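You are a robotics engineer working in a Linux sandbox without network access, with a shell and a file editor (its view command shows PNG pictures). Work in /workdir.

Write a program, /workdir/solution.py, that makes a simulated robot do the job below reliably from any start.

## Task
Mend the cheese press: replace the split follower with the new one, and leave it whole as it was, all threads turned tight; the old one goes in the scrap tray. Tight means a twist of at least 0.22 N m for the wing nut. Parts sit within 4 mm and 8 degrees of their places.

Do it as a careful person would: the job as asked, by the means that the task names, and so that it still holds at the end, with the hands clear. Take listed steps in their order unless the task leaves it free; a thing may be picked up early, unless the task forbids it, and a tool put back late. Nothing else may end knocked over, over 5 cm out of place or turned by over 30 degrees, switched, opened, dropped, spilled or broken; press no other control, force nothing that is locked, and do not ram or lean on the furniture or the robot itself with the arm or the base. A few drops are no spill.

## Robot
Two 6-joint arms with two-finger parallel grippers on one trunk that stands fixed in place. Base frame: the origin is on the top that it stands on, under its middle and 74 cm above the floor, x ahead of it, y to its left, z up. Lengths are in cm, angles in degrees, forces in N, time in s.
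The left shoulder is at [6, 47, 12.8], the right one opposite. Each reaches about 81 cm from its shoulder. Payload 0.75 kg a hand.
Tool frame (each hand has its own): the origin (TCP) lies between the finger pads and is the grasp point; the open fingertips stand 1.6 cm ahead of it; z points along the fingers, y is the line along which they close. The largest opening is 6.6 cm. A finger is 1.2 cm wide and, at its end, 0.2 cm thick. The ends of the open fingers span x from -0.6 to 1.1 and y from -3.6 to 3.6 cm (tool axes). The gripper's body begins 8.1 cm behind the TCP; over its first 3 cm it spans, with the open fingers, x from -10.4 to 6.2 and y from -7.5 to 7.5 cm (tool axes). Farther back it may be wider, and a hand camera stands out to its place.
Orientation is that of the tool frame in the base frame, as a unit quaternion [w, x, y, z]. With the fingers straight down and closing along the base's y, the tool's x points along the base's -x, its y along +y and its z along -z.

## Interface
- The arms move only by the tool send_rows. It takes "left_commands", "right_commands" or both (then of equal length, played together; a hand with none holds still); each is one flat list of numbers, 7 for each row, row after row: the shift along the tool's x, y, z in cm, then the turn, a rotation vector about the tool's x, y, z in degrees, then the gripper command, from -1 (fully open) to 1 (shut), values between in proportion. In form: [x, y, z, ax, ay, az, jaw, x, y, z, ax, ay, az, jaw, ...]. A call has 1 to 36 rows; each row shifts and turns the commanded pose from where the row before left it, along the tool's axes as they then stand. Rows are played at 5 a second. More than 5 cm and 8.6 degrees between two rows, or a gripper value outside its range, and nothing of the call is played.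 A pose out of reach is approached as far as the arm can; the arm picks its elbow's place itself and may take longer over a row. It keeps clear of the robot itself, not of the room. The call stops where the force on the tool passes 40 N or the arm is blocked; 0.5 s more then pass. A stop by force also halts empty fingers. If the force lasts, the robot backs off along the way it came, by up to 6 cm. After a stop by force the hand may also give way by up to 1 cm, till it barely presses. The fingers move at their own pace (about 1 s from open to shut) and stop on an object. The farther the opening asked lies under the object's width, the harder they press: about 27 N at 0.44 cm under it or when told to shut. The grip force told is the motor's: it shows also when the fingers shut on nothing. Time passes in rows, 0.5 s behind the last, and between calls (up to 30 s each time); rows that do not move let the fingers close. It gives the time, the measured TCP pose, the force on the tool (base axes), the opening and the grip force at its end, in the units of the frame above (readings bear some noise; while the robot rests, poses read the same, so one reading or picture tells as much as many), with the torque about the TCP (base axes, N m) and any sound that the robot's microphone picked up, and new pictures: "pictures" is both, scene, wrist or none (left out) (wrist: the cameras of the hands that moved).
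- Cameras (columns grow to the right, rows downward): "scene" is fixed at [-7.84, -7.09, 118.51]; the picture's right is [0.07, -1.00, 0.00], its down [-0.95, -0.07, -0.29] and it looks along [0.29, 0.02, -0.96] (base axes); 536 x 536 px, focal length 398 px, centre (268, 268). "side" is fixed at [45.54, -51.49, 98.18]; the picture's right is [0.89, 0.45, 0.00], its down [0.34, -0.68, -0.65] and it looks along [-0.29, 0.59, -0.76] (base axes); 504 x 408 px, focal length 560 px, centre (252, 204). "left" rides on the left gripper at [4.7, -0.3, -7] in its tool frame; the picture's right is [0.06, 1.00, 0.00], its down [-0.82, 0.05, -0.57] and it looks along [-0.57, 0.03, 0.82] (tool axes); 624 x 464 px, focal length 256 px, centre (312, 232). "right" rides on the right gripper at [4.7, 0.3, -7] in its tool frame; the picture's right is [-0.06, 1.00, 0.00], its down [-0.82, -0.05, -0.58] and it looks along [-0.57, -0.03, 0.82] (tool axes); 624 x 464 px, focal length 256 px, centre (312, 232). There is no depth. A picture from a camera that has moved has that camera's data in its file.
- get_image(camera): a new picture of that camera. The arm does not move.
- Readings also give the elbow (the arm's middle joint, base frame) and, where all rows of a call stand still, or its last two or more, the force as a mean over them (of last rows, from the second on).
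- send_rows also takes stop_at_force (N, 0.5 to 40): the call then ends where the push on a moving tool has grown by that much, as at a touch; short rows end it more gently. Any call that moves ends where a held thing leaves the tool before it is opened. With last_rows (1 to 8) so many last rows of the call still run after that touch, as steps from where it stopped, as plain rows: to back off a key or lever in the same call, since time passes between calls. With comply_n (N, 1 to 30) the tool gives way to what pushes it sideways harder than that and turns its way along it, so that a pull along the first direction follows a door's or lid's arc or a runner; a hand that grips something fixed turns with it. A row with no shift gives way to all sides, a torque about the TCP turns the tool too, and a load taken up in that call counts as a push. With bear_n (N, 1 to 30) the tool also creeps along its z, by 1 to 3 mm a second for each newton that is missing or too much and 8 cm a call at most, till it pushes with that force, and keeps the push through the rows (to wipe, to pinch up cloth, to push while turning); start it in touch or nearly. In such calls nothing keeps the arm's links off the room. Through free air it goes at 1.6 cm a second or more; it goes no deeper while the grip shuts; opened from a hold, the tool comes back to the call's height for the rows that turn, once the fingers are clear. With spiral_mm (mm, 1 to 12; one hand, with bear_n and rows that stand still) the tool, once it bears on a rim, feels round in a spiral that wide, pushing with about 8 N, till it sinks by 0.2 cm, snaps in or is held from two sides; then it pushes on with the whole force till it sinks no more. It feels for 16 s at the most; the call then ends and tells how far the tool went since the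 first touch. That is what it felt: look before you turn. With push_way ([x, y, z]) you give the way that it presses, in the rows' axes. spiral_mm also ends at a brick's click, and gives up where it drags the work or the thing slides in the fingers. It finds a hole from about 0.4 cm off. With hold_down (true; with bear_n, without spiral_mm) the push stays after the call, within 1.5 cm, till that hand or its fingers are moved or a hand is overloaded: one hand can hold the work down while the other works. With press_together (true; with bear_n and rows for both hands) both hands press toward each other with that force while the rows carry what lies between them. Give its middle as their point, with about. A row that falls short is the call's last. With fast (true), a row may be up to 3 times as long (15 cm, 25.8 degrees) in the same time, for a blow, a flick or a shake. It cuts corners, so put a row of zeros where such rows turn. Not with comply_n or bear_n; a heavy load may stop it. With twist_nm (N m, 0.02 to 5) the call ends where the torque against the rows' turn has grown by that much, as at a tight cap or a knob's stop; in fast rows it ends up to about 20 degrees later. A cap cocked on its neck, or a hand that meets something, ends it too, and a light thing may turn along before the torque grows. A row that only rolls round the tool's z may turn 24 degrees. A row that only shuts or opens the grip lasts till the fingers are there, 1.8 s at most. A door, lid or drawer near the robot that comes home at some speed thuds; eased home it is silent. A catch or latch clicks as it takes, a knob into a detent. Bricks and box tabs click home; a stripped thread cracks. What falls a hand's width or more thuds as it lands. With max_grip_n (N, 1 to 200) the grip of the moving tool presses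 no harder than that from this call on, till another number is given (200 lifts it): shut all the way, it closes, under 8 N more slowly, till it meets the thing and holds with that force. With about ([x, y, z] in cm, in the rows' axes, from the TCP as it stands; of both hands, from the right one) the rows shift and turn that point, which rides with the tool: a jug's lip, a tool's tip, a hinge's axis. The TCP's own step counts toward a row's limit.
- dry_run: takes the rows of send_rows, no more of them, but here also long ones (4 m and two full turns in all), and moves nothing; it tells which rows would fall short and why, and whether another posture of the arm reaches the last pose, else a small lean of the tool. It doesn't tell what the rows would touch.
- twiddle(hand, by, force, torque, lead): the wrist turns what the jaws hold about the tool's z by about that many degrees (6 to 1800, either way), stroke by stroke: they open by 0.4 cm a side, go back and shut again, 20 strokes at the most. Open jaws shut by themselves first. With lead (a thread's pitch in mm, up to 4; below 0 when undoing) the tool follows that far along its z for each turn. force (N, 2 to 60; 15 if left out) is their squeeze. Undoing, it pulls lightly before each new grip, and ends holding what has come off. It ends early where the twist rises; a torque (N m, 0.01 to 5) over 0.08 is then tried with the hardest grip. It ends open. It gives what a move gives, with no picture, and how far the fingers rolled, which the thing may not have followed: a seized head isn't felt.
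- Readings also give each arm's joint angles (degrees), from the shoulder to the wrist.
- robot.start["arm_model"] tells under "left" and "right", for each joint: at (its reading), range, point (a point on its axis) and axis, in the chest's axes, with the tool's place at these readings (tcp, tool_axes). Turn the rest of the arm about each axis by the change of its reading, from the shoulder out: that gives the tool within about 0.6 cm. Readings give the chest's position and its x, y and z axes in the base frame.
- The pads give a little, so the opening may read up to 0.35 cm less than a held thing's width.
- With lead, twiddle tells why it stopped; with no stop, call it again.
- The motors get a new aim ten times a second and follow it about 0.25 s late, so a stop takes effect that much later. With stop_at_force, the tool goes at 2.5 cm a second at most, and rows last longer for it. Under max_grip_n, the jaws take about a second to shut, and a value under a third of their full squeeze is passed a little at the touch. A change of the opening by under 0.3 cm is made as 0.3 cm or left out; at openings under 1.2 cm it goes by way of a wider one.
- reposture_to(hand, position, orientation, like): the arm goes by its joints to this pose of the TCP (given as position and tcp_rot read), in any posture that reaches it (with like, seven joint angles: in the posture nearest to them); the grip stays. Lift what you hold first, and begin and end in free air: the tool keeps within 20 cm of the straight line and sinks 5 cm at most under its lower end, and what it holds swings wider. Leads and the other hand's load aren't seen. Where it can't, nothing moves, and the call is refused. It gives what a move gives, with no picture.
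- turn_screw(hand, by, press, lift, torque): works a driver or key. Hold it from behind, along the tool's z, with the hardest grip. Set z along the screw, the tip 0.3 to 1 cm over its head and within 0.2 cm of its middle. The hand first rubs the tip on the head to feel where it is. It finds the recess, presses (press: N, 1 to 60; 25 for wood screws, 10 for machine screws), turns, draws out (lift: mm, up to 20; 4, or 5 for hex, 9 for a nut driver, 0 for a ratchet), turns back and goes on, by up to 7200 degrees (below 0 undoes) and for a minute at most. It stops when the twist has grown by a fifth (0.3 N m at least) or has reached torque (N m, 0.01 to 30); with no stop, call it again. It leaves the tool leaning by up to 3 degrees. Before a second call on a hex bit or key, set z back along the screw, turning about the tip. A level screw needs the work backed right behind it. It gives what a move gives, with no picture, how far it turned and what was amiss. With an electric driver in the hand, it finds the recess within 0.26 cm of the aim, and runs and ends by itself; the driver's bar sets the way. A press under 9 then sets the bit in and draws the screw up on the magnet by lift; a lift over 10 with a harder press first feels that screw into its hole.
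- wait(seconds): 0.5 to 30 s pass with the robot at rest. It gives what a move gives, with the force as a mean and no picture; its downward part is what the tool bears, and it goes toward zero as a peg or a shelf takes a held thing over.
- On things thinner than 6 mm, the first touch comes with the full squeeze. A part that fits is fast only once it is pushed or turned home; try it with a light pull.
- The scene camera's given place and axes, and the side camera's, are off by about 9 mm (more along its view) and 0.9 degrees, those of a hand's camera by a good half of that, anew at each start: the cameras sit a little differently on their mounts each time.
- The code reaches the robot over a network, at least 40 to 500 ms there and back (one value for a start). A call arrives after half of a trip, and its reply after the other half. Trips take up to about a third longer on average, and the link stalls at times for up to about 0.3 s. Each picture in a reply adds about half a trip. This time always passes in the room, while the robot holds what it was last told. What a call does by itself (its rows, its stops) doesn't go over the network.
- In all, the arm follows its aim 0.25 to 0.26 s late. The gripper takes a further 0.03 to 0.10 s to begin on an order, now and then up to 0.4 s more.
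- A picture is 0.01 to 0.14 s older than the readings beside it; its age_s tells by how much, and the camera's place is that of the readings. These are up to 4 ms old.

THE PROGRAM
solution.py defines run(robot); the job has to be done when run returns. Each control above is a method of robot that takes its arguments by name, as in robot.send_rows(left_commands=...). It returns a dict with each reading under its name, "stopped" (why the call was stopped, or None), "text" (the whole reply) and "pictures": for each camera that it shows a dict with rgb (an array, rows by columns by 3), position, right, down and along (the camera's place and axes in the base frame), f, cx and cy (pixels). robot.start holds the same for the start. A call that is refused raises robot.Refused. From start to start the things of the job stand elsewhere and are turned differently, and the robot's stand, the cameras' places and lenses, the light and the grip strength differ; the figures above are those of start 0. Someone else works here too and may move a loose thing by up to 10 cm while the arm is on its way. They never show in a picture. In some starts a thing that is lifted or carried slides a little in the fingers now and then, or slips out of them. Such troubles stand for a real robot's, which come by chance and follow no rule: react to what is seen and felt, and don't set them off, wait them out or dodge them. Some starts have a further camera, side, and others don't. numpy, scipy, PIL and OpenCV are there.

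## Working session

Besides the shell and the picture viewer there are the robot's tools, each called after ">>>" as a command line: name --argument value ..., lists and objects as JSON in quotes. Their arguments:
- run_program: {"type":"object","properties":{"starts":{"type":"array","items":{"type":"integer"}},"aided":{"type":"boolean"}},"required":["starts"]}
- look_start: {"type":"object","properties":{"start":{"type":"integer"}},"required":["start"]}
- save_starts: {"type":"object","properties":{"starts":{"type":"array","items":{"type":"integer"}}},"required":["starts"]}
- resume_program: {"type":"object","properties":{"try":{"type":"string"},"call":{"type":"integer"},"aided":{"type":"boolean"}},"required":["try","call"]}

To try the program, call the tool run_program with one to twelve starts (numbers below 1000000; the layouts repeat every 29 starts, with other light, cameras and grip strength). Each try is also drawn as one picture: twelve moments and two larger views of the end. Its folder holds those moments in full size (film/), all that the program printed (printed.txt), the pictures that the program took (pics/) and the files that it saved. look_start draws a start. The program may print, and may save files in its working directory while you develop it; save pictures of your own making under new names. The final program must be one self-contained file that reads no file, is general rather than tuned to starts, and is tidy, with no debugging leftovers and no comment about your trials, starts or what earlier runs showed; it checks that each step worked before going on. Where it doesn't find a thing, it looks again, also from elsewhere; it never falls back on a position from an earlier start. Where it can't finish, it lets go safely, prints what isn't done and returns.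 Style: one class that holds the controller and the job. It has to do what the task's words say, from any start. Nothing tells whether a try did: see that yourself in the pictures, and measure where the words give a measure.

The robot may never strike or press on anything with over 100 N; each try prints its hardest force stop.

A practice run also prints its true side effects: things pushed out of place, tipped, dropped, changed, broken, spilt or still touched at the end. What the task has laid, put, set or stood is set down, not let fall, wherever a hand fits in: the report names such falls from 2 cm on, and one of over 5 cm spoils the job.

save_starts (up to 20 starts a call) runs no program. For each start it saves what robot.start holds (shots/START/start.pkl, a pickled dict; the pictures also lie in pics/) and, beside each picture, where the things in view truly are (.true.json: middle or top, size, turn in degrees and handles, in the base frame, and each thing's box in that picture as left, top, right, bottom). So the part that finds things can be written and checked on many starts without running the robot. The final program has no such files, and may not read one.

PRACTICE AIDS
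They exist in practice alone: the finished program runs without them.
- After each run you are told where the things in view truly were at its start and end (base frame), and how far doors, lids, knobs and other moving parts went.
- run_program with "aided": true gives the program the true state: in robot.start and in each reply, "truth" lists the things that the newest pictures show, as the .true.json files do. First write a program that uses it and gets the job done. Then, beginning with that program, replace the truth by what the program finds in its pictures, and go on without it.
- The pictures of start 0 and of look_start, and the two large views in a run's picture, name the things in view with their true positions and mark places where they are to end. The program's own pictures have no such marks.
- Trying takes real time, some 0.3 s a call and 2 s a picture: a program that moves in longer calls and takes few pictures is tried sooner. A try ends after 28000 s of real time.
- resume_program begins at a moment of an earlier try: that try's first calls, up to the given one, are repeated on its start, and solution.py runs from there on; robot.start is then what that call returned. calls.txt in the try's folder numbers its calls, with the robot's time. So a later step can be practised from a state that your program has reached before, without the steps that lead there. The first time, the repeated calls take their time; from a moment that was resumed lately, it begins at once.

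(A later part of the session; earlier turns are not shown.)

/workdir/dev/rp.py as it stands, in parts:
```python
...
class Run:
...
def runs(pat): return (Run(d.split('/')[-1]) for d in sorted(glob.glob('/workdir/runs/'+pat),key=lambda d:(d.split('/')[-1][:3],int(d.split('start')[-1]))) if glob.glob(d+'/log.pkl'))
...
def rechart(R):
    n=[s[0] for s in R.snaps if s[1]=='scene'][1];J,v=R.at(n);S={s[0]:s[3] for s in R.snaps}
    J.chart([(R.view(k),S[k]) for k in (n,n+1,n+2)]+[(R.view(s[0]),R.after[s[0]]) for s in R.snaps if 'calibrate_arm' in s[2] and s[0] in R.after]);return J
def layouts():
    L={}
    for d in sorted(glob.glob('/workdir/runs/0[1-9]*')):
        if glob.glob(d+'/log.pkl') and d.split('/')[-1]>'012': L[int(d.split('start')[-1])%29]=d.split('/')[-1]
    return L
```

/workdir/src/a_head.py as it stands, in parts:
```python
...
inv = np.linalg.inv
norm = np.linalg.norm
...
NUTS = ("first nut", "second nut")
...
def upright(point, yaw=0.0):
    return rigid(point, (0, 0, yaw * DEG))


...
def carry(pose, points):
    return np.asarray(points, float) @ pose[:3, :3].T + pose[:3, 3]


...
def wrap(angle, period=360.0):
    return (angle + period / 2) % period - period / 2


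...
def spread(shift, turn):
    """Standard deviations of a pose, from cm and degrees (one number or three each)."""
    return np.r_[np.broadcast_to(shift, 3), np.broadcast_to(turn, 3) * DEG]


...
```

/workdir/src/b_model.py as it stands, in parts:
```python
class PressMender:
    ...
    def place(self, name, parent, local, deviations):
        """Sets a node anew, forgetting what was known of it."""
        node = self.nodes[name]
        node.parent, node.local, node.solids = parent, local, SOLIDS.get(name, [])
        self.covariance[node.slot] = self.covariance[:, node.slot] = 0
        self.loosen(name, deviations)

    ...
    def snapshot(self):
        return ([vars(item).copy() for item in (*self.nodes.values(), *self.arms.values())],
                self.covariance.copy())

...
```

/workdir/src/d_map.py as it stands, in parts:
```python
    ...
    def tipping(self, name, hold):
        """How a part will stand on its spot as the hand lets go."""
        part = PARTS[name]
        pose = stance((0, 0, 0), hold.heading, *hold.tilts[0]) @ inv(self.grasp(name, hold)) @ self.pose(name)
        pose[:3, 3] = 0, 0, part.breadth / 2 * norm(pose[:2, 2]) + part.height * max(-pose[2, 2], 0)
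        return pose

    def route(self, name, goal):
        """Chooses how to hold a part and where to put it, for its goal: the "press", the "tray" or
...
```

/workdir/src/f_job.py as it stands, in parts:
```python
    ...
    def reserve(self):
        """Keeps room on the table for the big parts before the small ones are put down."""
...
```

>>> run_program --starts '[2001,2002,2003,2004,2005,2006,2007,2008,2009,2010,2011,2012]'

```text
start 2001: the program ran to its end; ended at 1085 s after 560 calls; force stops 0; side effects: none; picture: runs/036_start2001/film.png
truly, at the start (base frame, cm): press base middle [10.6, 21.1, 9.3], turned 28.0 degrees; whey pan middle [10.6, 21.1, 3.8], turned 28.0 degrees; cheese mould middle [10.6, 21.1, 7.4], turned 28.0 degrees; new follower middle [25.0, -5.3, 1.6], turned -116.0 degrees; pusher block middle [10.6, 21.1, 12.7], turned 28.0 degrees; press bar middle [10.6, 21.1, 16.1], turned 28.0 degrees; wing nut middle [1.8, 16.3, 18.2], turned 28.0 degrees; wing nut middle [19.4, 25.8, 18.2], turned 28.0 degrees; split follower middle [10.6, 21.1, 10.5], turned 28.0 degrees; scrap top [4.0, -18.0, 0.4], turned 90.0 degrees
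truly, at the end (base frame, cm): press base middle [10.5, 21.3, 9.3], turned 28.0 degrees; whey pan middle [10.5, 21.3, 3.8], turned 28.0 degrees; cheese mould middle [10.5, 21.3, 7.4], turned 28.0 degrees; new follower middle [10.5, 21.3, 10.5], turned -164.0 degrees; pusher block middle [10.5, 21.4, 12.7], turned 74.0 degrees; press bar middle [10.4, 21.2, 16.1], turned 28.0 degrees; wing nut middle [1.7, 16.6, 18.2], turned 44.0 degrees; wing nut middle [19.3, 26.1, 18.2], turned 124.0 degrees; split follower middle [4.0, -18.0, 2.0], turned 157.0 degrees; scrap top [4.0, -18.0, 0.4], turned 90.0 degrees
Setback: the split follower slipped out of the fingers.
The press is mended.

start 2002: the program ran to its end; ended at 1232 s after 610 calls; force stops 0; side effects: none; picture: runs/036_start2002/film.png
truly, at the start (base frame, cm): press base middle [19.6, 11.7, 9.3], turned 93.0 degrees; whey pan middle [19.6, 11.7, 3.8], turned 93.0 degrees; cheese mould middle [19.6, 11.7, 7.4], turned 93.0 degrees; new follower middle [21.8, -20.4, 1.6], turned 35.0 degrees; pusher block middle [19.6, 11.7, 12.7], turned 93.0 degrees; press bar middle [19.6, 11.7, 16.1], turned 93.0 degrees; wing nut middle [20.2, 1.7, 18.2], turned 93.0 degrees; wing nut middle [19.1, 21.6, 18.2], turned 93.0 degrees; split follower middle [19.6, 11.7, 10.5], turned 93.0 degrees; scrap top [4.0, -23.0, 0.4], turned 90.0 degrees
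truly, at the end (base frame, cm): press base middle [19.6, 11.8, 9.3], turned 94.0 degrees; whey pan middle [19.6, 11.7, 3.8], turned 94.0 degrees; cheese mould middle [19.5, 11.8, 7.4], turned 94.0 degrees; new follower middle [19.6, 11.8, 10.5], turned 60.0 degrees; pusher block middle [19.6, 11.6, 12.7], turned 112.0 degrees; press bar middle [19.6, 11.7, 16.1], turned 94.0 degrees; wing nut middle [20.3, 1.8, 18.2], turned 165.0 degrees; wing nut middle [18.9, 21.7, 18.2], turned -69.0 degrees; split follower middle [3.9, -23.1, 2.0], turned -166.0 degrees; scrap top [4.0, -23.0, 0.4], turned 90.0 degrees
Setback: the split follower isn't seen where it should be.
The press is mended.

start 2003: the program ran to its end; ended at 1269 s after 591 calls; force stops 0; side effects: none; picture: runs/036_start2003/film.png
truly, at the start (base frame, cm): press base middle [19.0, 5.5, 9.3], turned 103.0 degrees; whey pan middle [19.0, 5.5, 3.8], turned 103.0 degrees; cheese mould middle [19.0, 5.5, 7.4], turned 103.0 degrees; new follower middle [31.2, -20.5, 1.6], turned 18.0 degrees; pusher block middle [19.0, 5.5, 12.7], turned 103.0 degrees; press bar middle [19.0, 5.5, 16.1], turned 103.0 degrees; wing nut middle [21.2, -4.2, 18.2], turned 103.0 degrees; wing nut middle [16.7, 15.2, 18.2], turned 103.0 degrees; split follower middle [19.0, 5.5, 10.5], turned 103.0 degrees; scrap top [9.0, -23.0, 0.4], turned 90.0 degrees; scrap tray middle [9.0, -23.0, 1.3], turned 90.0 degrees
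truly, at the end (base frame, cm): press base middle [19.0, 5.5, 9.3], turned 103.0 degrees; whey pan middle [19.0, 5.5, 3.8], turned 103.0 degrees; cheese mould middle [19.0, 5.5, 7.4], turned 103.0 degrees; new follower middle [19.0, 5.5, 10.5], turned 48.0 degrees; pusher block middle [18.9, 5.7, 12.7], turned 111.0 degrees; press bar middle [19.0, 5.6, 16.1], turned 103.0 degrees; wing nut middle [21.3, -4.2, 18.2], turned -162.0 degrees; wing nut middle [16.7, 15.3, 18.2], turned -106.0 degrees; split follower middle [9.6, -23.7, 2.0], turned 120.0 degrees; scrap top [9.0, -23.0, 0.4], turned 90.0 degrees; scrap tray middle [9.0, -23.0, 1.3], turned 90.0 degrees
The press is mended.

start 2004: the program ran to its end; ended at 1094 s after 596 calls; force stops 0; side effects: none; picture: runs/036_start2004/film.png
truly, at the start (base frame, cm): press base middle [10.9, 21.6, 9.3], turned 127.0 degrees; whey pan middle [10.9, 21.6, 3.8], turned 127.0 degrees; cheese mould middle [10.9, 21.6, 7.4], turned 127.0 degrees; new follower middle [22.8, -19.0, 1.6], turned 49.0 degrees; pusher block middle [10.9, 21.6, 12.7], turned 127.0 degrees; press bar middle [10.9, 21.6, 16.1], turned 127.0 degrees; wing nut middle [16.9, 13.6, 18.2], turned 127.0 degrees; wing nut middle [4.9, 29.6, 18.2], turned 127.0 degrees; split follower middle [10.9, 21.6, 10.5], turned 127.0 degrees; scrap top [4.0, -18.0, 0.4], turned 90.0 degrees
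truly, at the end (base frame, cm): press base middle [10.9, 21.7, 9.3], turned 126.0 degrees; whey pan middle [10.9, 21.7, 3.8], turned 126.0 degrees; cheese mould middle [10.9, 21.7, 7.4], turned 126.0 degrees; new follower middle [10.9, 21.7, 10.5], turned -26.0 degrees; pusher block middle [10.8, 21.7, 12.7], turned 135.0 degrees; press bar middle [10.9, 21.8, 16.1], turned 127.0 degrees; wing nut middle [16.9, 13.6, 18.2], turned -76.0 degrees; wing nut middle [5.0, 29.7, 18.2], turned -141.0 degrees; split follower middle [4.0, -18.1, 2.0], turned 120.0 degrees; scrap top [4.0, -18.0, 0.4], turned 90.0 degrees
The press is mended.

start 2005: the program ran to its end; ended at 1118 s after 553 calls; force stops 0; side effects: none; picture: runs/036_start2005/film.png
truly, at the start (base frame, cm): press base middle [17.8, -5.9, 9.3], turned -88.0 degrees; whey pan middle [17.8, -5.9, 3.8], turned -88.0 degrees; cheese mould middle [17.8, -5.9, 7.4], turned -88.0 degrees; new follower middle [4.4, 28.4, 1.6], turned 64.0 degrees; pusher block middle [17.8, -5.9, 12.7], turned -88.0 degrees; press bar middle [17.8, -5.9, 16.1], turned -88.0 degrees; wing nut middle [17.5, 4.1, 18.2], turned -88.0 degrees; wing nut middle [18.1, -15.9, 18.2], turned -88.0 degrees; split follower middle [17.8, -5.9, 10.5], turned -88.0 degrees; scrap top [21.0, 23.0, 0.4], turned -90.0 degrees; leaflet middle [45.7, 3.3, 13.3], turned -94.0 degrees; scrap tray middle [21.0, 23.0, 1.3], turned -90.0 degrees
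truly, at the end (base frame, cm): press base middle [17.8, -5.9, 9.3], turned -88.0 degrees; whey pan middle [17.8, -5.9, 3.8], turned -88.0 degrees; cheese mould middle [17.8, -5.9, 7.4], turned -88.0 degrees; new follower middle [17.8, -5.8, 10.5], turned 65.0 degrees; pusher block middle [17.8, -5.9, 12.7], turned -92.0 degrees; press bar middle [17.9, -5.8, 16.1], turned -88.0 degrees; wing nut middle [17.5, 4.1, 18.2], turned 91.0 degrees; wing nut middle [18.2, -15.9, 18.2], turned 51.0 degrees; split follower middle [21.1, 23.0, 2.0], turned -95.0 degrees; scrap top [21.0, 23.0, 0.4], turned -90.0 degrees; scrap tray middle [21.0, 23.0, 1.3], turned -90.0 degrees
The press is mended.

start 2006: the program ran to its end; ended at 1540 s after 640 calls; force stops 0; side effects: none; picture: runs/036_start2006/film.png
truly, at the start (base frame, cm): press base middle [18.2, -12.9, 9.3], turned -108.0 degrees; whey pan middle [18.2, -12.9, 3.8], turned -108.0 degrees; cheese mould middle [18.2, -12.9, 7.4], turned -108.0 degrees; new follower middle [2.8, 29.4, 1.6], turned 27.0 degrees; pusher block middle [18.2, -12.9, 12.7], turned -108.0 degrees; press bar middle [18.2, -12.9, 16.1], turned -108.0 degrees; wing nut middle [21.4, -3.4, 18.2], turned -108.0 degrees; wing nut middle [15.1, -22.4, 18.2], turned -108.0 degrees; split follower middle [18.2, -12.9, 10.5], turned -108.0 degrees; scrap top [21.0, 23.0, 0.4], turned -90.0 degrees; scrap tray middle [21.0, 23.0, 1.3], turned -90.0 degrees
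truly, at the end (base frame, cm): press base middle [18.2, -12.9, 9.3], turned -108.0 degrees; whey pan middle [18.2, -12.9, 3.8], turned -108.0 degrees; cheese mould middle [18.2, -12.9, 7.4], turned -108.0 degrees; new follower middle [18.3, -12.9, 10.5], turned 165.0 degrees; pusher block middle [18.3, -12.8, 12.7], turned -168.0 degrees; press bar middle [18.4, -13.0, 16.1], turned -108.0 degrees; wing nut middle [21.3, -3.4, 18.2], turned 28.0 degrees; wing nut middle [15.1, -22.5, 18.2], turned -7.0 degrees; split follower middle [21.2, 23.1, 2.0], turned -136.0 degrees; scrap top [21.0, 23.0, 0.4], turned -90.0 degrees; scrap tray middle [21.0, 23.0, 1.3], turned -90.0 degrees
Setback: the new follower slipped out of the fingers.
The press is mended.

start 2007: the program ran to its end; ended at 1165 s after 607 calls; force stops 0; side effects: none; picture: runs/036_start2007/film.png
truly, at the start (base frame, cm): press base middle [17.7, 16.9, 9.3], turned 68.0 degrees; whey pan middle [17.7, 16.9, 3.8], turned 68.0 degrees; cheese mould middle [17.7, 16.9, 7.4], turned 68.0 degrees; new follower middle [29.3, -27.5, 1.6], turned 134.0 degrees; pusher block middle [17.7, 16.9, 12.7], turned 68.0 degrees; press bar middle [17.7, 16.9, 16.1], turned 68.0 degrees; wing nut middle [13.9, 7.6, 18.2], turned 68.0 degrees; wing nut middle [21.5, 26.2, 18.2], turned 68.0 degrees; split follower middle [17.7, 16.9, 10.5], turned 68.0 degrees; scrap top [9.0, -23.0, 0.4], turned 90.0 degrees
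truly, at the end (base frame, cm): press base middle [17.7, 17.0, 9.3], turned 68.0 degrees; whey pan middle [17.7, 17.0, 3.8], turned 68.0 degrees; cheese mould middle [17.7, 16.9, 7.4], turned 67.0 degrees; new follower middle [17.7, 16.9, 10.5], turned 27.0 degrees; pusher block middle [17.6, 16.9, 12.7], turned 77.0 degrees; press bar middle [17.6, 17.0, 16.1], turned 68.0 degrees; wing nut middle [13.8, 7.7, 18.2], turned -107.0 degrees; wing nut middle [21.5, 26.2, 18.2], turned 123.0 degrees; split follower middle [8.9, -23.2, 2.0], turned 104.0 degrees; scrap top [9.0, -23.0, 0.4], turned 90.0 degrees; scrap tray middle [9.0, -23.0, 1.3], turned 90.0 degrees
Setback: the split follower isn't seen where it should be.
Setback: the new follower slipped out of the fingers.
The press is mended.

start 2008: the program ran to its end; ended at 1211 s after 605 calls; force stops 0; side effects: none; picture: runs/036_start2008/film.png
truly, at the start (base frame, cm): press base middle [12.0, 20.8, 9.3], turned 48.0 degrees; whey pan middle [12.0, 20.8, 3.8], turned 48.0 degrees; cheese mould middle [12.0, 20.8, 7.4], turned 48.0 degrees; new follower middle [23.5, -6.5, 1.6], turned 6.0 degrees; pusher block middle [12.0, 20.8, 12.7], turned 48.0 degrees; press bar middle [12.0, 20.8, 16.1], turned 48.0 degrees; wing nut middle [5.3, 13.4, 18.2], turned 48.0 degrees; wing nut middle [18.7, 28.2, 18.2], turned 48.0 degrees; split follower middle [12.0, 20.8, 10.5], turned 48.0 degrees; scrap top [4.0, -18.0, 0.4], turned 90.0 degrees
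truly, at the end (base frame, cm): press base middle [11.9, 21.0, 9.3], turned 48.0 degrees; whey pan middle [11.9, 21.0, 3.8], turned 48.0 degrees; cheese mould middle [11.9, 21.0, 7.4], turned 48.0 degrees; new follower middle [11.8, 21.1, 10.5], turned -24.0 degrees; pusher block middle [11.9, 21.0, 12.7], turned 45.0 degrees; press bar middle [11.9, 20.9, 16.1], turned 48.0 degrees; wing nut middle [5.2, 13.6, 18.2], turned -126.0 degrees; wing nut middle [18.6, 28.5, 18.2], turned 128.0 degrees; split follower middle [3.9, -18.0, 2.0], turned 135.0 degrees; scrap top [4.0, -18.0, 0.4], turned 90.0 degrees
Setback: the bar slipped out of the fingers.
The press is mended.

start 2009: the program ran to its end; ended at 877 s after 455 calls; force stops 0; side effects: none; picture: runs/036_start2009/film.png
truly, at the start (base frame, cm): press base middle [9.8, 20.5, 9.3], turned 26.0 degrees; whey pan middle [9.8, 20.5, 3.8], turned 26.0 degrees; cheese mould middle [9.8, 20.5, 7.4], turned 26.0 degrees; new follower middle [20.4, -2.0, 1.6], turned 10.0 degrees; pusher block middle [9.8, 20.5, 12.7], turned 26.0 degrees; press bar middle [9.8, 20.5, 16.1], turned 26.0 degrees; wing nut middle [0.7, 16.2, 18.2], turned 26.0 degrees; wing nut middle [18.8, 24.8, 18.2], turned 26.0 degrees; split follower middle [9.8, 20.5, 10.5], turned 26.0 degrees; scrap top [4.0, -18.0, 0.4], turned 90.0 degrees
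truly, at the end (base frame, cm): press base middle [9.8, 20.6, 9.3], turned 26.0 degrees; whey pan middle [9.8, 20.6, 3.8], turned 26.0 degrees; cheese mould middle [9.8, 20.6, 7.4], turned 26.0 degrees; new follower middle [9.8, 20.5, 10.5], turned -65.0 degrees; pusher block middle [9.8, 20.6, 12.7], turned -91.0 degrees; press bar middle [9.8, 20.6, 16.1], turned 26.0 degrees; wing nut middle [3.3, 31.3, 1.2], turned 89.0 degrees; wing nut middle [18.8, 25.0, 18.2], turned 127.0 degrees; split follower middle [2.9, -19.3, 2.0], turned 135.0 degrees; scrap top [4.0, -18.0, 0.4], turned 90.0 degrees
Setback: the second nut isn't seen where it should be.
Stopped, as the second nut can't be brought to the press. Not done: fit the second nut; tighten the second nut; tighten the first nut; make sure that the second nut is still tight; look the press over.

start 2010: the program ran to its end; ended at 1128 s after 605 calls; force stops 0; side effects: none; picture: runs/036_start2010/film.png
truly, at the start (base frame, cm): press base middle [16.5, 10.5, 9.3], turned 89.0 degrees; whey pan middle [16.5, 10.5, 3.8], turned 89.0 degrees; cheese mould middle [16.5, 10.5, 7.4], turned 89.0 degrees; new follower middle [25.0, -14.1, 1.6], turned 83.0 degrees; pusher block middle [16.5, 10.5, 12.7], turned 89.0 degrees; press bar middle [16.5, 10.5, 16.1], turned 89.0 degrees; wing nut middle [16.4, 0.5, 18.2], turned 89.0 degrees; wing nut middle [16.7, 20.5, 18.2], turned 89.0 degrees; split follower middle [16.5, 10.5, 10.5], turned 89.0 degrees; scrap top [4.0, -18.0, 0.4], turned 90.0 degrees
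truly, at the end (base frame, cm): press base middle [16.5, 10.5, 9.3], turned 89.0 degrees; whey pan middle [16.5, 10.5, 3.8], turned 89.0 degrees; cheese mould middle [16.5, 10.5, 7.4], turned 89.0 degrees; new follower middle [16.4, 10.4, 10.5], turned 83.0 degrees; pusher block middle [16.4, 10.4, 12.7], turned 107.0 degrees; press bar middle [16.5, 10.4, 16.1], turned 89.0 degrees; wing nut middle [16.3, 0.5, 18.2], turned -79.0 degrees; wing nut middle [16.7, 20.5, 18.2], turned -73.0 degrees; split follower middle [4.0, -18.4, 2.0], turned 135.0 degrees; scrap top [4.0, -18.0, 0.4], turned 90.0 degrees
The press is mended.

start 2011: the program ran to its end; ended at 1607 s after 653 calls; force stops 0; side effects: none; picture: runs/036_start2011/film.png
truly, at the start (base frame, cm): press base middle [1.3, -20.8, 9.3], turned -98.0 degrees; whey pan middle [1.3, -20.8, 3.8], turned -98.0 degrees; cheese mould middle [1.3, -20.8, 7.4], turned -98.0 degrees; new follower middle [-16.8, 10.6, 1.6], turned 40.0 degrees; pusher block middle [1.3, -20.8, 12.7], turned -98.0 degrees; press bar middle [1.3, -20.8, 16.1], turned -98.0 degrees; wing nut middle [2.6, -10.9, 18.2], turned -98.0 degrees; wing nut middle [0.0, -30.7, 18.2], turned -98.0 degrees; split follower middle [1.3, -20.8, 10.5], turned -98.0 degrees; scrap top [1.0, 23.0, 0.4], turned -90.0 degrees; leaflet middle [24.8, 19.2, 13.3], turned -94.0 degrees
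truly, at the end (base frame, cm): press base middle [1.3, -20.9, 9.3], turned -98.0 degrees; whey pan middle [1.3, -20.9, 3.8], turned -98.0 degrees; cheese mould middle [1.3, -20.9, 7.4], turned -98.0 degrees; new follower middle [1.4, -20.9, 10.5], turned -124.0 degrees; pusher block middle [1.3, -21.0, 12.7], turned -105.0 degrees; press bar middle [1.4, -21.0, 16.1], turned -98.0 degrees; wing nut middle [2.7, -11.0, 18.2], turned 73.0 degrees; wing nut middle [0.0, -30.8, 18.2], turned 5.0 degrees; split follower middle [0.9, 23.1, 2.0], turned -104.0 degrees; scrap top [1.0, 23.0, 0.4], turned -90.0 degrees; leaflet middle [24.8, 19.2, 13.3], turned -94.0 degrees
Setback: the split follower isn't seen where it should be.
The press is mended.

start 2012: the program ran to its end; ended at 1091 s after 586 calls; force stops 0; side effects: none; picture: runs/036_start2012/film.png
truly, at the start (base frame, cm): press base middle [12.2, 21.6, 9.3], turned 125.0 degrees; whey pan middle [12.2, 21.6, 3.8], turned 125.0 degrees; cheese mould middle [12.2, 21.6, 7.4], turned 125.0 degrees; new follower middle [14.4, -2.1, 1.6], turned 178.0 degrees; pusher block middle [12.2, 21.6, 12.7], turned 125.0 degrees; press bar middle [12.2, 21.6, 16.1], turned 125.0 degrees; wing nut middle [17.9, 13.4, 18.2], turned 125.0 degrees; wing nut middle [6.5, 29.8, 18.2], turned 125.0 degrees; split follower middle [12.2, 21.6, 10.5], turned 125.0 degrees; scrap top [4.0, -18.0, 0.4], turned 90.0 degrees
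truly, at the end (base frame, cm): press base middle [12.1, 21.6, 9.3], turned 125.0 degrees; whey pan middle [12.1, 21.6, 3.8], turned 125.0 degrees; cheese mould middle [12.1, 21.6, 7.4], turned 125.0 degrees; new follower middle [12.1, 21.7, 10.5], turned 118.0 degrees; pusher block middle [12.0, 21.8, 12.7], turned 152.0 degrees; press bar middle [12.1, 21.7, 16.1], turned 125.0 degrees; wing nut middle [17.9, 13.5, 18.2], turned -68.0 degrees; wing nut middle [6.3, 29.8, 18.2], turned -118.0 degrees; split follower middle [4.1, -20.5, 2.0], turned 120.0 degrees; scrap top [4.0, -18.0, 0.4], turned 90.0 degrees
The press is mended.
```

View /workdir/runs/036_start2009/film.png

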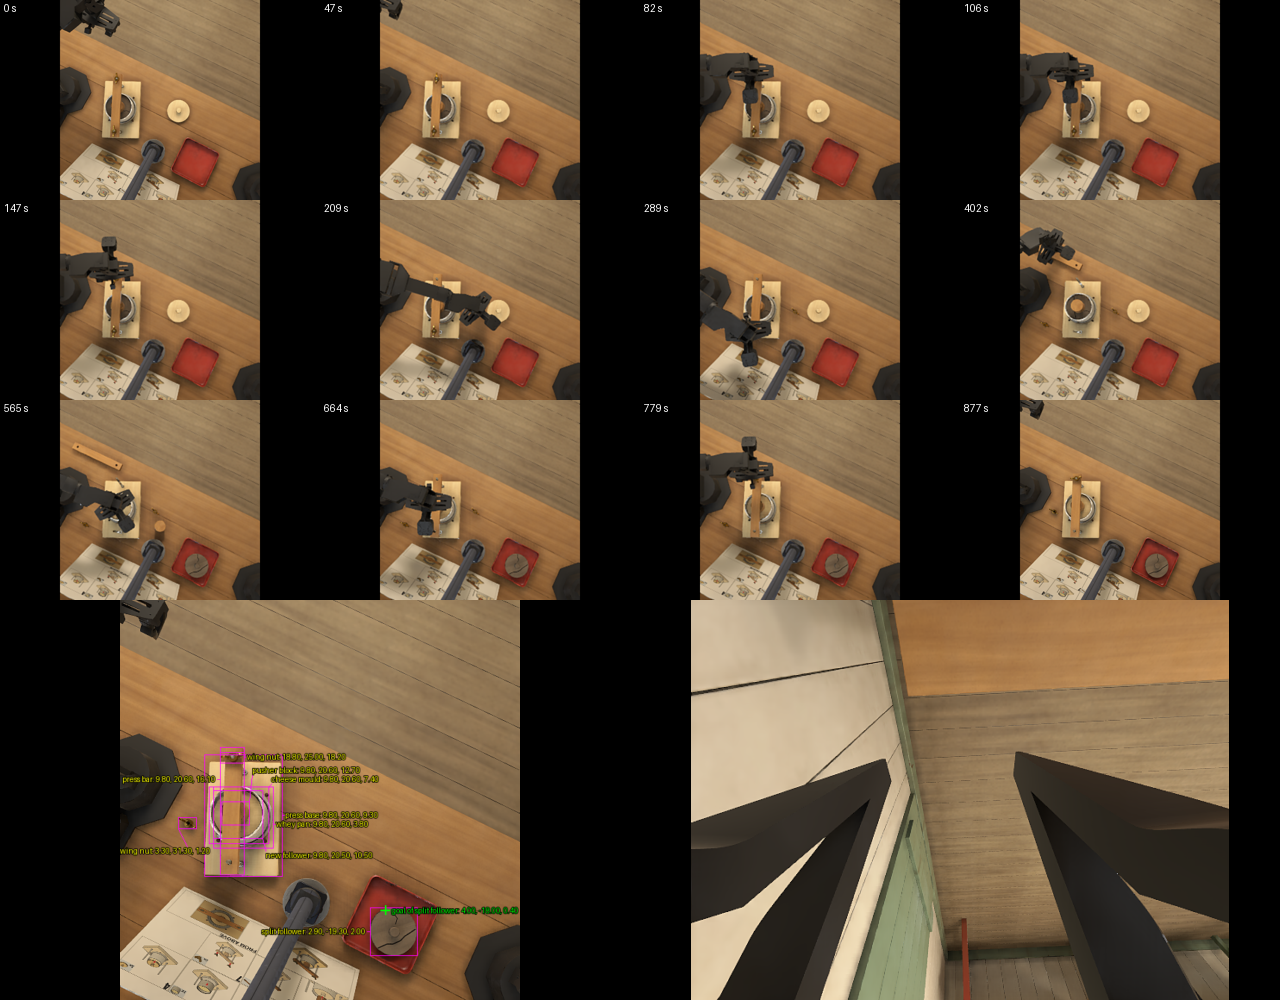

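```bash
cd /workdir; cp solution.py dev/final_036.py; cp -r src src_bak_036; ls runs/036_start2009 runs/036_start2009/pics | tail -20; tail -30 runs/036_start2009/calls.txt | cut -c1-160; cat dev/pl.py
```

```text
423_left.json
423_left.png
426_left.json
426_left.png
429_left.json
429_left.png
431_left.json
431_left.png
433_left.json
433_left.png
493_left.json
493_left.png
496_left.json
496_left.png
498_left.json
498_left.png
502_left.json
502_left.png
504_left.json
504_left.png
426 791.8 s send_rows
427 793.5 s send_rows
428 795.8 s send_rows
429 797.6 s send_rows
430 799.8 s send_rows
431 801.4 s send_rows
432 803.7 s send_rows
433 805.3 s send_rows
434 811.1 s send_rows
435 812.7 s send_rows
436 814.9 s send_rows
437 816.1 s send_rows
438 817.9 s send_rows
439 821.7 s send_rows
440 823.3 s send_rows
441 824.7 s send_rows
442 824.8 s get_image
443 831.0 s send_rows
444 835.6 s send_rows
445 835.8 s get_image
446 837.5 s send_rows
447 837.6 s get_image
448 841.8 s send_rows
449 843.6 s send_rows
450 849.7 s send_rows
451 849.8 s get_image
452 861.5 s send_rows
453 861.6 s get_image
454 871.5 s send_rows
455 877.4 s send_rows
"""offline planning test: whole sequence on logged layouts"""
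from rp import *
import multiprocessing as mp,os
cv2.setNumThreads(1)
MOVE=float(os.environ.get('M',0))
exec(os.environ.get('X',''))
by={}
for d in sorted(glob.glob('/workdir/runs/0[123]*')):
    if glob.glob(d+'/log.pkl') and d.split('/')[-1]>'012': by[int(d.split('start')[-1])%29]=d.split('/')[-1]
def one(k):
    R=Run(by.get(k) or sorted(glob.glob("/workdir/runs/*_start%d"%k))[-1].split("/")[-1]);n=[s[0] for s in R.snaps if 'straddle' in s[2]]
    if not n: return '%d none'%k
    J=rechart(R);J.spots={};rng=np.random.default_rng(k+int(os.environ.get('S',0)));t0=time.time();J.reserve();out=[]
    for nut in NUTS:
        h,m=J.window(nut);out.append('%s%d'%(h[0],wrap(m-bearing(J.position(nut)-J.arms[h].shoulder))))
    for name,goal in [*[(x,'table') for x in (*NUTS,'bar','block')],('split follower','tray'),*[(x,'press') for x in ('new follower','block','bar',*NUTS)]]:
        s=name[:3]
        if J.nodes[name].parent is None and MOVE:
            free=J.table&(J.heights(name)<.3);mg=ndimage.distance_transform_edt(free)
            for _ in range(50):
                p=rigid(np.r_[unit(rng.normal(size=2))*rng.uniform(.4,1)*MOVE,0])@J.pose(name)@upright((0,0,0),rng.uniform(-25,25))
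                if look_up(mg,carry(p,J.footprint(name))).min()>1: J.nodes[name].local=p;break
        for _ in range(4):
            if J.nodes[name].parent is None: J.nodes[name].local=J.pose(name)@upright((*rng.normal(size=2)*.4,0),rng.normal()*2)
            p=J.route(name,goal)
            if not p: out.append(s+' NOPLAN');return '%2d '%k+' '.join(out)
            room=J.room(name);a=J.strain(p.hold.hand,J.grasp(name,p.hold),room,4)[0]
            J.place(name,p.parent,p.local@J.tipping(name,p.hold),spread(.1,.1));b=J.strain(p.hold.hand,J.grasp(name,p.hold),room,4)[0]
            s+=':%s%s%.0f/%.0f'%(p.hold.hand[0],'L%d,'%p.hold.lean if p.hold.lean else '',a,b)
            if p.parent is None: s+='m%.0f'%look_up(ndimage.distance_transform_edt(J.table&(J.heights(name)<.3)),carry(J.pose(name),J.footprint(name))).min()
            J.spots.pop(name,None)
            if p.final: break
        else: s+=' LOOP'
        out.append(s)
    return '%2d '%k+' '.join(out)+' %.0fs'%(time.time()-t0)
if __name__=='__main__':
    ks=[int(a) for a in sys.argv[1:]] or sorted(by)
    with mp.Pool(2) as p: print(*p.map(one,ks),sep='\n')
```

```bash
cd /workdir/dev; cat rp.py; cat ev.py; cat harness.py
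```

```text
"""Offline access to logged runs."""
import glob,pickle,sys,time,json
from lv import grid,zoom
exec(''.join(open(f).read() for f in sorted(glob.glob('/workdir/src/[a-z]_*.py'))))
exec(open('/workdir/dev/harness.py').read())
class Run:
    def __init__(s,name):
        s.dir=sorted(glob.glob('/workdir/runs/'+name))[0];s.name=s.dir.split('/')[-1]
        s.start,s.calls,s.snaps,s.after=(*pickle.load(open(s.dir+'/log.pkl','rb')),{})[:4]
    def rgb(s,n,c):
        fs=sorted(glob.glob(f'{s.dir}/pics/*_{c}.png'),key=lambda f:int(f.split('/')[-1].split('_')[0]))
        return cv2.imread(fs[sum(c in x[2]['pictures'] for x in s.calls[:n])])[...,::-1].copy()
    def view(s,n):
        (c,p),=s.calls[n-1][2]['pictures'].items();return make_view(c,dict(p,rgb=s.rgb(n,c)))
    def truth(s,n): return s.calls[n-1][2].get('truth')
    def at(s,n=None):
        sn=s.snaps[-1] if n is None else [x for x in s.snaps if x[0]==n][0]
        J=PressMender(SimpleNamespace(start=s.start));J.restore(sn[3]);J.table,J.clutter,J.spots=sn[4:7];J.spots=dict(J.spots)
        pad=(MAP_SHAPE[1]-J.table.shape[1])//2;J.table,J.clutter=(np.pad(m,((0,0),(pad,pad))) for m in (J.table,J.clutter))
        if J.clutter.dtype==bool: J.clutter=J.clutter*27.
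        if sn[1] in HANDS: J.hand=sn[1]
        for k in SOLIDS:
            if J.nodes[k].solids: J.nodes[k].solids=SOLIDS[k]
        return J,(s.view(sn[0]) if sn[1] else None)
def runs(pat): return (Run(d.split('/')[-1]) for d in sorted(glob.glob('/workdir/runs/'+pat),key=lambda d:(d.split('/')[-1][:3],int(d.split('start')[-1]))) if glob.glob(d+'/log.pkl'))
def draw(J,v,sc=1,crop=None,txt=None,names=None):
    im=zoom((v.image-15).clip(0,255).astype(np.uint8),sc,crop,txt);o=np.array(crop[:2]) if crop else 0
    for p in (J.edges(v,names or list(J.nodes)).pixel-o+.5)*sc-.5: cv2.circle(im,tuple((p*16).round().astype(int)),12,(0,255,255),-1,cv2.LINE_AA,4)
    return im
def rechart(R):
    n=[s[0] for s in R.snaps if s[1]=='scene'][1];J,v=R.at(n);S={s[0]:s[3] for s in R.snaps}
    J.chart([(R.view(k),S[k]) for k in (n,n+1,n+2)]+[(R.view(s[0]),R.after[s[0]]) for s in R.snaps if 'calibrate_arm' in s[2] and s[0] in R.after]);return J
def layouts():
    L={}
    for d in sorted(glob.glob('/workdir/runs/0[1-9]*')):
        if glob.glob(d+'/log.pkl') and d.split('/')[-1]>'012': L[int(d.split('start')[-1])%29]=d.split('/')[-1]
    return L
from rp import *
import re
for R in runs(sys.argv[1]):
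    txt=open(R.dir+'/printed.txt').read();m=re.search(r'MENDED at call (\d+)',txt);n=int(m.group(1)) if m else len(R.calls)
    Ts=[c[2]['truth'] for c in R.calls[:n] if c[0]=='send_rows' and c[2].get('truth')];s=''
    if Ts:
        T=Ts[-1];B=[t for t in T if t['name']=='press base'][0];P=inv(upright((*B['centre'][:2],0),B['yaw']))
        for t in T:
            z={'whey pan':3.8,'cheese mould':7.4,'new follower':10.5,'pusher block':12.7,'press bar':16.1,'wing nut':18.2}.get(t['name'])
            if z:
                c=carry(P,t['centre'])
                if 'nut' in t['name']: c[0]=abs(c[0])-10
                s+=' %s %.2f%s'%(t['name'].split()[-1][:3],norm(c-(0,0,z)),'/t%d'%t['tilt'] if t['tilt'] else '')
    print(R.name,'OK ' if 'is mended' in txt else 'FAIL',n,s,'searches',txt.count('SEARCH')-3)
    for l in txt.split('\n'):
        if l.startswith(('!!!!','PROBE')): print('     ',l.replace('!!!! ','').replace(" where it should be","")[:230])
    for i,c in enumerate(R.calls[:n],1):
        for l in c[2]['text'].split('\n'):
            if 'sound' in l or 'heard' in l: print('      SOUND',i,c[3],l[:100])


# ======================= dev harness
import pickle, time, traceback, inspect
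np.set_printoptions(precision=2, suppress=True, linewidth=220)
class Rec:
    def __init__(s, robot):
        s.r = robot; s.start = robot.start; s.Refused = robot.Refused; s.calls = []; s.truth = robot.start.get('truth'); s.clock = 0; s.snaps = []; s.after = {}; s.J = None
    def __getattr__(s, name):
        def call(**kw):
            assert len(s.calls) < 1500, 'call limit'
            if s.calls and s.calls[-1][0] == 'get_image': s.after[len(s.calls)] = s.J.snapshot()
            o = getattr(s.r, name)(**kw)
            slim = {k: v for k, v in o.items() if k != 'pictures'}
            slim['pictures'] = {c: {k: v for k, v in p.items() if k != 'rgb'} for c, p in (o.get('pictures') or {}).items()}
            s.calls.append((name, kw, slim, where()))
            if o.get('truth'): s.truth = o['truth']
            s.clock = o.get('clock', s.clock)
            if name == 'send_rows':
                h = 'left' if 'left_commands' in kw else 'right'
                snd = [l for l in o['text'].split('\n') if 'sound' in l or 'heard' in l]
                print(len(s.calls), 't%.0f' % s.clock, where(), h[0], len(kw[h + '_commands']) // 7, np.array(o[h + '_position']), 'F', np.array(o[h + '_wrist_force']), 'Tz', o[h + '_ft_torque'][2], 'w', o[h + '_gripper_width'], ('STOP ' + o['stopped'][:110]) if o['stopped'] else '', *snd)
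            return o
        return call
def where():
    f = inspect.currentframe(); out = []
    while f:
        n = f.f_code.co_name
        if n == 'mend': break
        if n not in ('where', 'call', 'send', 'follow', 'wrapped', 'picture', '<genexpr>', '<lambda>', 'insist', 'sight', 'recognise', 'remove_nut', 'run_down', 'match'): out.append(n)
        f = f.f_back
    return '/'.join(out[::-1][-4:])
TRUE = {'base': ('press base', 9.25), 'new follower': ('new follower', 1.55), 'split follower': ('split follower', 1.55), 'block': ('pusher block', 2.5), 'bar': ('press bar', 0.9), 'first nut': ('wing nut', 1.22), 'second nut': ('wing nut', 1.22), 'mould': ('cheese mould', 4), 'tray': ('scrap', .4)}
def versus(J, truth, names):
    out = ''
    for n in names:
        if n in TRUE and truth:
            c = carry(J.pose(n), (0, 0, TRUE[n][1])); ts = [t for t in truth if t['name'] == TRUE[n][0]]
            if ts:
                t = min(ts, key=lambda t: norm(t.get('centre', t.get('top')) - c))
                out += ' | %s %s' % (n, c - t.get('centre', t.get('top')))
                if n in ('base', 'bar') + NUTS: out += ' y%.1f' % wrap(yaw_of(J.pose(n)) - t['yaw'], 180)
                if t.get('tilt') or tilt_of(J.pose(n)) > 1: out += ' tilt %.1f/%s' % (tilt_of(J.pose(n)), t.get('tilt'))
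    return out
PROBE = False
def probe(J, R):
    for nut, way in ((NUTS[1], -1), (NUTS[0], 1)):
        hand, end = J.straddle(nut, way); J.grip(hand, 0); out = []
        def yaw():
            T = R.truth; return min([t for t in T if t['name'] == 'wing nut'], key=lambda t: norm(t['centre'] - J.position(nut)))['yaw'] - [t for t in T if t['name'] == 'press base'][0]['yaw']
        y0 = yaw(); b0 = [t for t in R.truth if t['name'] == 'press base'][0]['yaw']
        for _ in range(22):
            J.roll(hand, way * 2.5); d = wrap(yaw() - y0); db = wrap([t for t in R.truth if t['name'] == 'press base'][0]['yaw'] - b0); out.append('%.2f/%.0f/%.0f' % (J.arms[hand].twist, d, db))
            if abs(d) > 6 or abs(J.arms[hand].twist) > 0.6 or abs(db) > 3: break
        print('PROBE', way, *out); J.grip(hand, FULL_OPENING); J.rise(hand, 4)
def run(robot):
    R = Rec(robot); J = R.J = PressMender(R); t0 = time.time()
    pic, fit, settle = J.picture, J.fit, J.settle
    def picture(camera):
        v = pic(camera); R.snaps.append((len(R.calls), camera, where(), J.snapshot(), J.table, J.clutter, dict(J.spots))); return v
    def wrapped(view, names=None):
        o = fit(view, names)
        if 'search' not in where(): print('  FIT', len(R.calls), where(), {k[:6]: round(float(v), 2) for k, v in sorted(o.items())}, versus(J, R.truth, sorted(o)))
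        return o
    J.picture, J.fit = picture, wrapped
    def wrapped(hand, goal, *a, **k):
        o = settle(hand, goal, *a, **k); print('  SETTLED', (J.pose(hand) - goal)[:3, 3], turn_of(inv(goal) @ J.pose(hand)) / DEG); return o
    J.settle = wrapped
    search = J.search
    def wrapped(view, name, *a):
        o = search(view, name, *a); b = J.snapshot(); J.restore(o.model); print('  SEARCH', len(R.calls), where(), name, '%.2f' % o[0], versus(J, R.truth, [name, 'base'])); J.restore(b); return o
    J.search = wrapped
    for E in (Setback, Unfinished):
        E.__init__ = lambda s, *a: print('!!!!', type(s).__name__, len(R.calls), *a)
    try:
        J.mend()
        print('MENDED at call', len(R.calls), J.turns)
        if PROBE and max(J.turns.values()) < 1 and J.nodes['new follower'].parent == 'base': probe(J, R)
    except Exception: print('!!!! CRASH', traceback.format_exc())
    finally:
        R.snaps.append((len(R.calls), None, 'end', J.snapshot(), J.table, J.clutter, dict(J.spots)))
        st = dict(robot.start); st['pictures'] = {c: {k: v for k, v in p.items() if k != 'rgb'} for c, p in st['pictures'].items()}
        pickle.dump((st, R.calls, R.snaps, R.after), open('log.pkl', 'wb'))
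        print('END clock', R.clock, 'real %.0f' % (time.time() - t0), 'cpu %.0f' % time.process_time(), 'pictures', len(R.snaps)); print(' ' * 3000)
_take = PressMender.take
def take(J, name, plan):
    print('TAKE', len(J.robot.calls), name, tuple(plan.hold)[:3], plan.hold.tilts[0], 'to', plan.parent, plan.local[:3, 3], 'tilt %.0f' % tilt_of(J.pose(name))); _take(J, name, plan)
take.__code__ = take.__code__.replace(co_name='wrapped'); PressMender.take = take
```

```bash
cd /workdir/dev; export OMP_NUM_THREADS=1; cat > mv.py <<'E'
from rp import *
for R in runs('0[123]*'):
    if R.name<'012' or R.name>='035': continue
    last={}
    for i,c in enumerate(R.calls,1):
        T=c[2].get('truth')
        if not T or c[0]!='send_rows': continue
        B=[t for t in T if t['name']=='press base']
        if not B: continue
        P=inv(upright((*B[0]['centre'][:2],0),B[0]['yaw']))
        cur={}
        k=0
        nn=sum(t['name']=='wing nut' for t in T)
        for t in T:
            n=t['name']
            if n=='wing nut':
                if nn<2: continue
                k+=1;n+=str(k)
            if 'centre' in t: cur[n]=(np.array(t['centre']),t.get('yaw'),i)
        for n,(p,y,_) in cur.items():
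            if n in last and n not in('whey pan','cheese mould'):
                q,y0,i0=last[n]
                if norm(p-q)>1.5 and q[2]<2.6 and abs(p[2]-q[2])<.1 and ('take' in c[3] or 'reach' in c[3]) and 'put' not in c[3] and 'look_for' not in c[3]:
                    print(R.name,i0,i,n,q,'->',p,'d %.1f'%norm(p-q),'dyaw %d'%wrap(y-y0),'press',carry(P,q)[:2].round(0),carry(P,p)[:2].round(0),c[3])
        last.update(cur)
E
timeout 550 python3 mv.py
```

```text
012_start29 295 297 press bar [24.5 40.8  0.9] -> [22.5 49.4  0.9] d 8.8 dyaw 0 press [22. 11.] [24. 19.] bring/take/move
013_start31 295 296 pusher block [ 1.6 15.2  2.5] -> [ 5.8 22.5  2.5] d 8.4 dyaw -5 press [13. 15.] [20.  9.] bring/take/reach/travel
013_start34 526 528 wing nut2 [ 39.8 -26.    1.2] -> [ 43.3 -21.6   1.2] d 5.6 dyaw -8 press [ 6. 25.] [ 1. 27.] bring/take/move
013_start41 291 293 pusher block [ 21.1 -27.1   2.5] -> [ 13.3 -25.8   2.5] d 7.9 dyaw 0 press [21. -5.] [ 17. -12.] bring/take/move
015_start32 328 329 pusher block [26.8 52.9  2.5] -> [20.1 55.   2.5] d 7.0 dyaw 0 press [ 15. -32.] [ 21. -27.] bring/take/reach/travel
015_start36 380 381 wing nut2 [26.  38.3  1.2] -> [27.6 30.9  1.2] d 7.6 dyaw 0 press [22.  2.] [18. -5.] bring/take/reach/travel
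015_start38 265 267 new follower [ 25.  -14.1   1.6] -> [ 21.3 -21.4   1.6] d 8.2 dyaw 0 press [-24.  -9.] [-32.  -5.] bring/take/move
016_start56 270 272 new follower [ 24.8 -16.7   1.6] -> [ 26.2 -26.    1.6] d 9.4 dyaw 2 press [-24. -10.] [-33. -11.] bring/take/move
017_start29 262 263 new follower [24.9 -5.7  1.6] -> [22.6 -0.5  1.6] d 5.7 dyaw 0 press [  0. -31.] [  0. -25.] take/reach/travel/dropping
017_start34 301 302 new follower [ 2.8 29.4  1.6] -> [-0.7 24.6  1.6] d 5.9 dyaw 3 press [-35. -28.] [-30. -30.] take/reach/travel/dropping
018_start29 360 362 pusher block [-3.2 31.2  2.5] -> [-8.5 33.9  2.5] d 5.9 dyaw 0 press [-7. 15.] [-11.  20.] bring/take/move/dropping
018_start33 209 210 wing nut1 [ 6.6 15.   1.2] -> [ 8.5 20.   1.2] d 5.3 dyaw 3 press [-21. -10.] [-26.  -8.] take/reach/travel/dropping
018_start45 121 122 wing nut2 [27.7 40.4  0.9] -> [30.1 41.8  0.8] d 2.8 dyaw -75 press [21. -8.] [ 22. -10.] bring/take/grip/dropping
018_start45 140 141 wing nut2 [30.4 41.7  0.8] -> [34.1 41.   0.8] d 3.8 dyaw -127 press [ 22. -11.] [ 22. -14.] bring/take/grip/dropping
020_start43 477 478 wing nut2 [  2.6 -22.    1.2] -> [  5.9 -28.9   1.2] d 7.6 dyaw -6 press [ 16. -14.] [ 22. -10.] bring/take/reach/travel
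020_start59 302 303 new follower [ 19.8 -10.1   1.6] -> [ 25.9 -11.6   1.6] d 6.3 dyaw 1 press [-22.   1.] [-24.  -5.] bring/take/reach/travel
021_start89 360 361 wing nut1 [ 32.1 -10.4   1.2] -> [ 24.3 -11.    1.2] d 7.8 dyaw 13 press [-18.  -9.] [-17.  -1.] bring/take/reach/travel
021_start94 260 261 split follower [18.3  4.4  1.6] -> [22.7  7.7  1.6] d 5.5 dyaw 2 press [ -8. -16.] [ -3. -17.] bring/take/reach/travel
021_start105 365 367 wing nut1 [30.7 38.4  1.2] -> [32.  46.5  1.2] d 8.2 dyaw -2 press [ 17. -12.] [ 24. -15.] bring/take/move
029_start114 361 363 press bar [ 2.4 24.9  0.9] -> [-3.6 28.1  0.9] d 6.8 dyaw 2 press [16. 15.] [19. 21.] bring/take/move
029_start115 257 258 split follower [14.1 -5.7  1.6] -> [11.5 -4.1  1.6] d 3.1 dyaw 0 press [-22.  -2.] [-21.   1.] bring/take/reach/travel
030_start108 315 317 pusher block [11.9 -1.8  2.5] -> [13.9 -6.4  2.5] d 5.0 dyaw 0 press [-15.  19.] [-19.  22.] bring/take/move
030_start142 313 314 pusher block [  9.5 -24.2   2.5] -> [  2.3 -21.4   2.5] d 7.7 dyaw 1 press [21. -2.] [ 21. -10.] bring/take/reach/travel
031_start127 269 270 split follower [26.3  2.2  1.6] -> [27.4 -3.4  1.6] d 5.7 dyaw -1 press [-24.  -0.] [-29.   2.] bring/take/reach/travel
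031_start135 382 383 wing nut1 [22.5 54.7  1.2] -> [27.8 56.3  1.2] d 5.5 dyaw -9 press [ 19. -30.] [ 17. -35.] bring/take/reach/travel
031_start155 279 281 new follower [-16.8  10.6   1.6] -> [-19.5   5.2   1.6] d 6.0 dyaw 0 press [-29. -22.] [-23. -24.] bring/take/reach/travel
031_start184 366 368 press bar [ 24.3 -24.    0.9] -> [ 30.4 -18.3   0.9] d 8.3 dyaw 1 press [-0. 23.] [-7. 28.] bring/take/move
033_start1008 272 274 new follower [20.2  4.   1.6] -> [25.5 -1.7  1.6] d 7.8 dyaw 0 press [ -4. -24.] [ -2. -31.] bring/take/move
033_start1016 493 495 wing nut2 [ 7.2 28.9  1.2] -> [13.4 28.2  1.2] d 6.2 dyaw 5 press [18. 11.] [17.  5.] bring/take/move
034_start1014 283 285 new follower [ 29.9 -14.4   1.6] -> [28.8 -7.8  1.6] d 6.7 dyaw 4 press [-27. -19.] [-21. -16.] bring/take/reach/travel
034_start1024 287 289 pusher block [14.4 31.2  2.5] -> [19.5 27.9  2.5] d 6.1 dyaw -1 press [21.  2.] [17. -3.] bring/take/move
034_start1025 287 289 new follower [-16.8  10.6   1.6] -> [-15.8  19.9   1.6] d 9.4 dyaw -3 press [-29. -22.] [-38. -23.] bring/take/move
034_start1028 286 287 new follower [16.8 -3.5  1.6] -> [11.8 -2.1  1.6] d 5.2 dyaw 0 press [-19.  18.] [-14.  20.] bring/take/reach/travel
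```

```bash
cd /workdir/dev; export OMP_NUM_THREADS=1; cat > st.py <<'E'
"""store the states before each take from the table, per layout"""
from rp import *
import multiprocessing as mp,os
cv2.setNumThreads(1)
exec(os.environ.get('X',''))
by=layouts()
def one(k):
    R=Run(by[k]);J=rechart(R);J.spots={};J.reserve();out=[];t0=time.time()
    for name,goal in [*[(x,'table') for x in (*NUTS,'bar','block')],('split follower','tray'),*[(x,'press') for x in ('new follower','block','bar',*NUTS)]]:
        for _ in range(4):
            if J.nodes[name].parent is None: out.append((k,name,goal,R.start,J.snapshot(),J.table,J.clutter,dict(J.spots)))
            p=J.route(name,goal)
            if not p: print(k,name,'NOPLAN');return out
            J.place(name,p.parent,p.local@J.tipping(name,p.hold),spread(.1,.1));J.spots.pop(name,None)
            if p.final: break
    print(k,'%.0fs'%(time.time()-t0),end='; ',flush=True)
    return out
if __name__=='__main__':
    with mp.Pool(2) as p: pickle.dump(sum(p.map(one,sorted(by),1),[]),open(sys.argv[1],'wb'))
E
timeout 570 python3 st.py /tmp/states.pkl
```

```text
1 59s; 0 61s; 2 39s; 3 59s; 4 59s; 5 74s; 6 65s; 7 52s; 8 58s; 9 42s; 11 57s; 10 70s; 12 54s; 13 57s; 15 50s; 14 58s; 
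```

```bash
cd /workdir/dev; ps aux --sort=-%cpu | head -8 | cut -c1-200; uptime
```

```text
USER       PID %CPU %MEM    VSZ   RSS TTY      STAT START   TIME COMMAND
root     13741  0.7  0.0      0     0 ?        I    05:54   3:22 [kdamond.0]
root         1  0.6  0.3  67488 15000 ?        S<Ll  2026  11:34 /process_api --firecracker-init --addr 0.0.0.0:2024 --max-ws-buffer-size 32768 --block-local-connections --log-vsock-port 5002 --contro
root        51  0.3  0.0      0     0 ?        S     2026   6:27 [kswapd0]
root     13689  0.0  0.0      0     0 ?        I<   05:47   0:11 [kworker/1:2H-kblockd]
root        15  0.0  0.0      0     0 ?        I     2026   0:31 [rcu_preempt]
root     17566  0.0  0.0      0     0 ?        I    12:44   0:00 [kworker/0:1-virtio_vsock]
 13:20:53 up 1 day,  7:59,  0 users,  load average: 0.12, 1.04, 1.15
```

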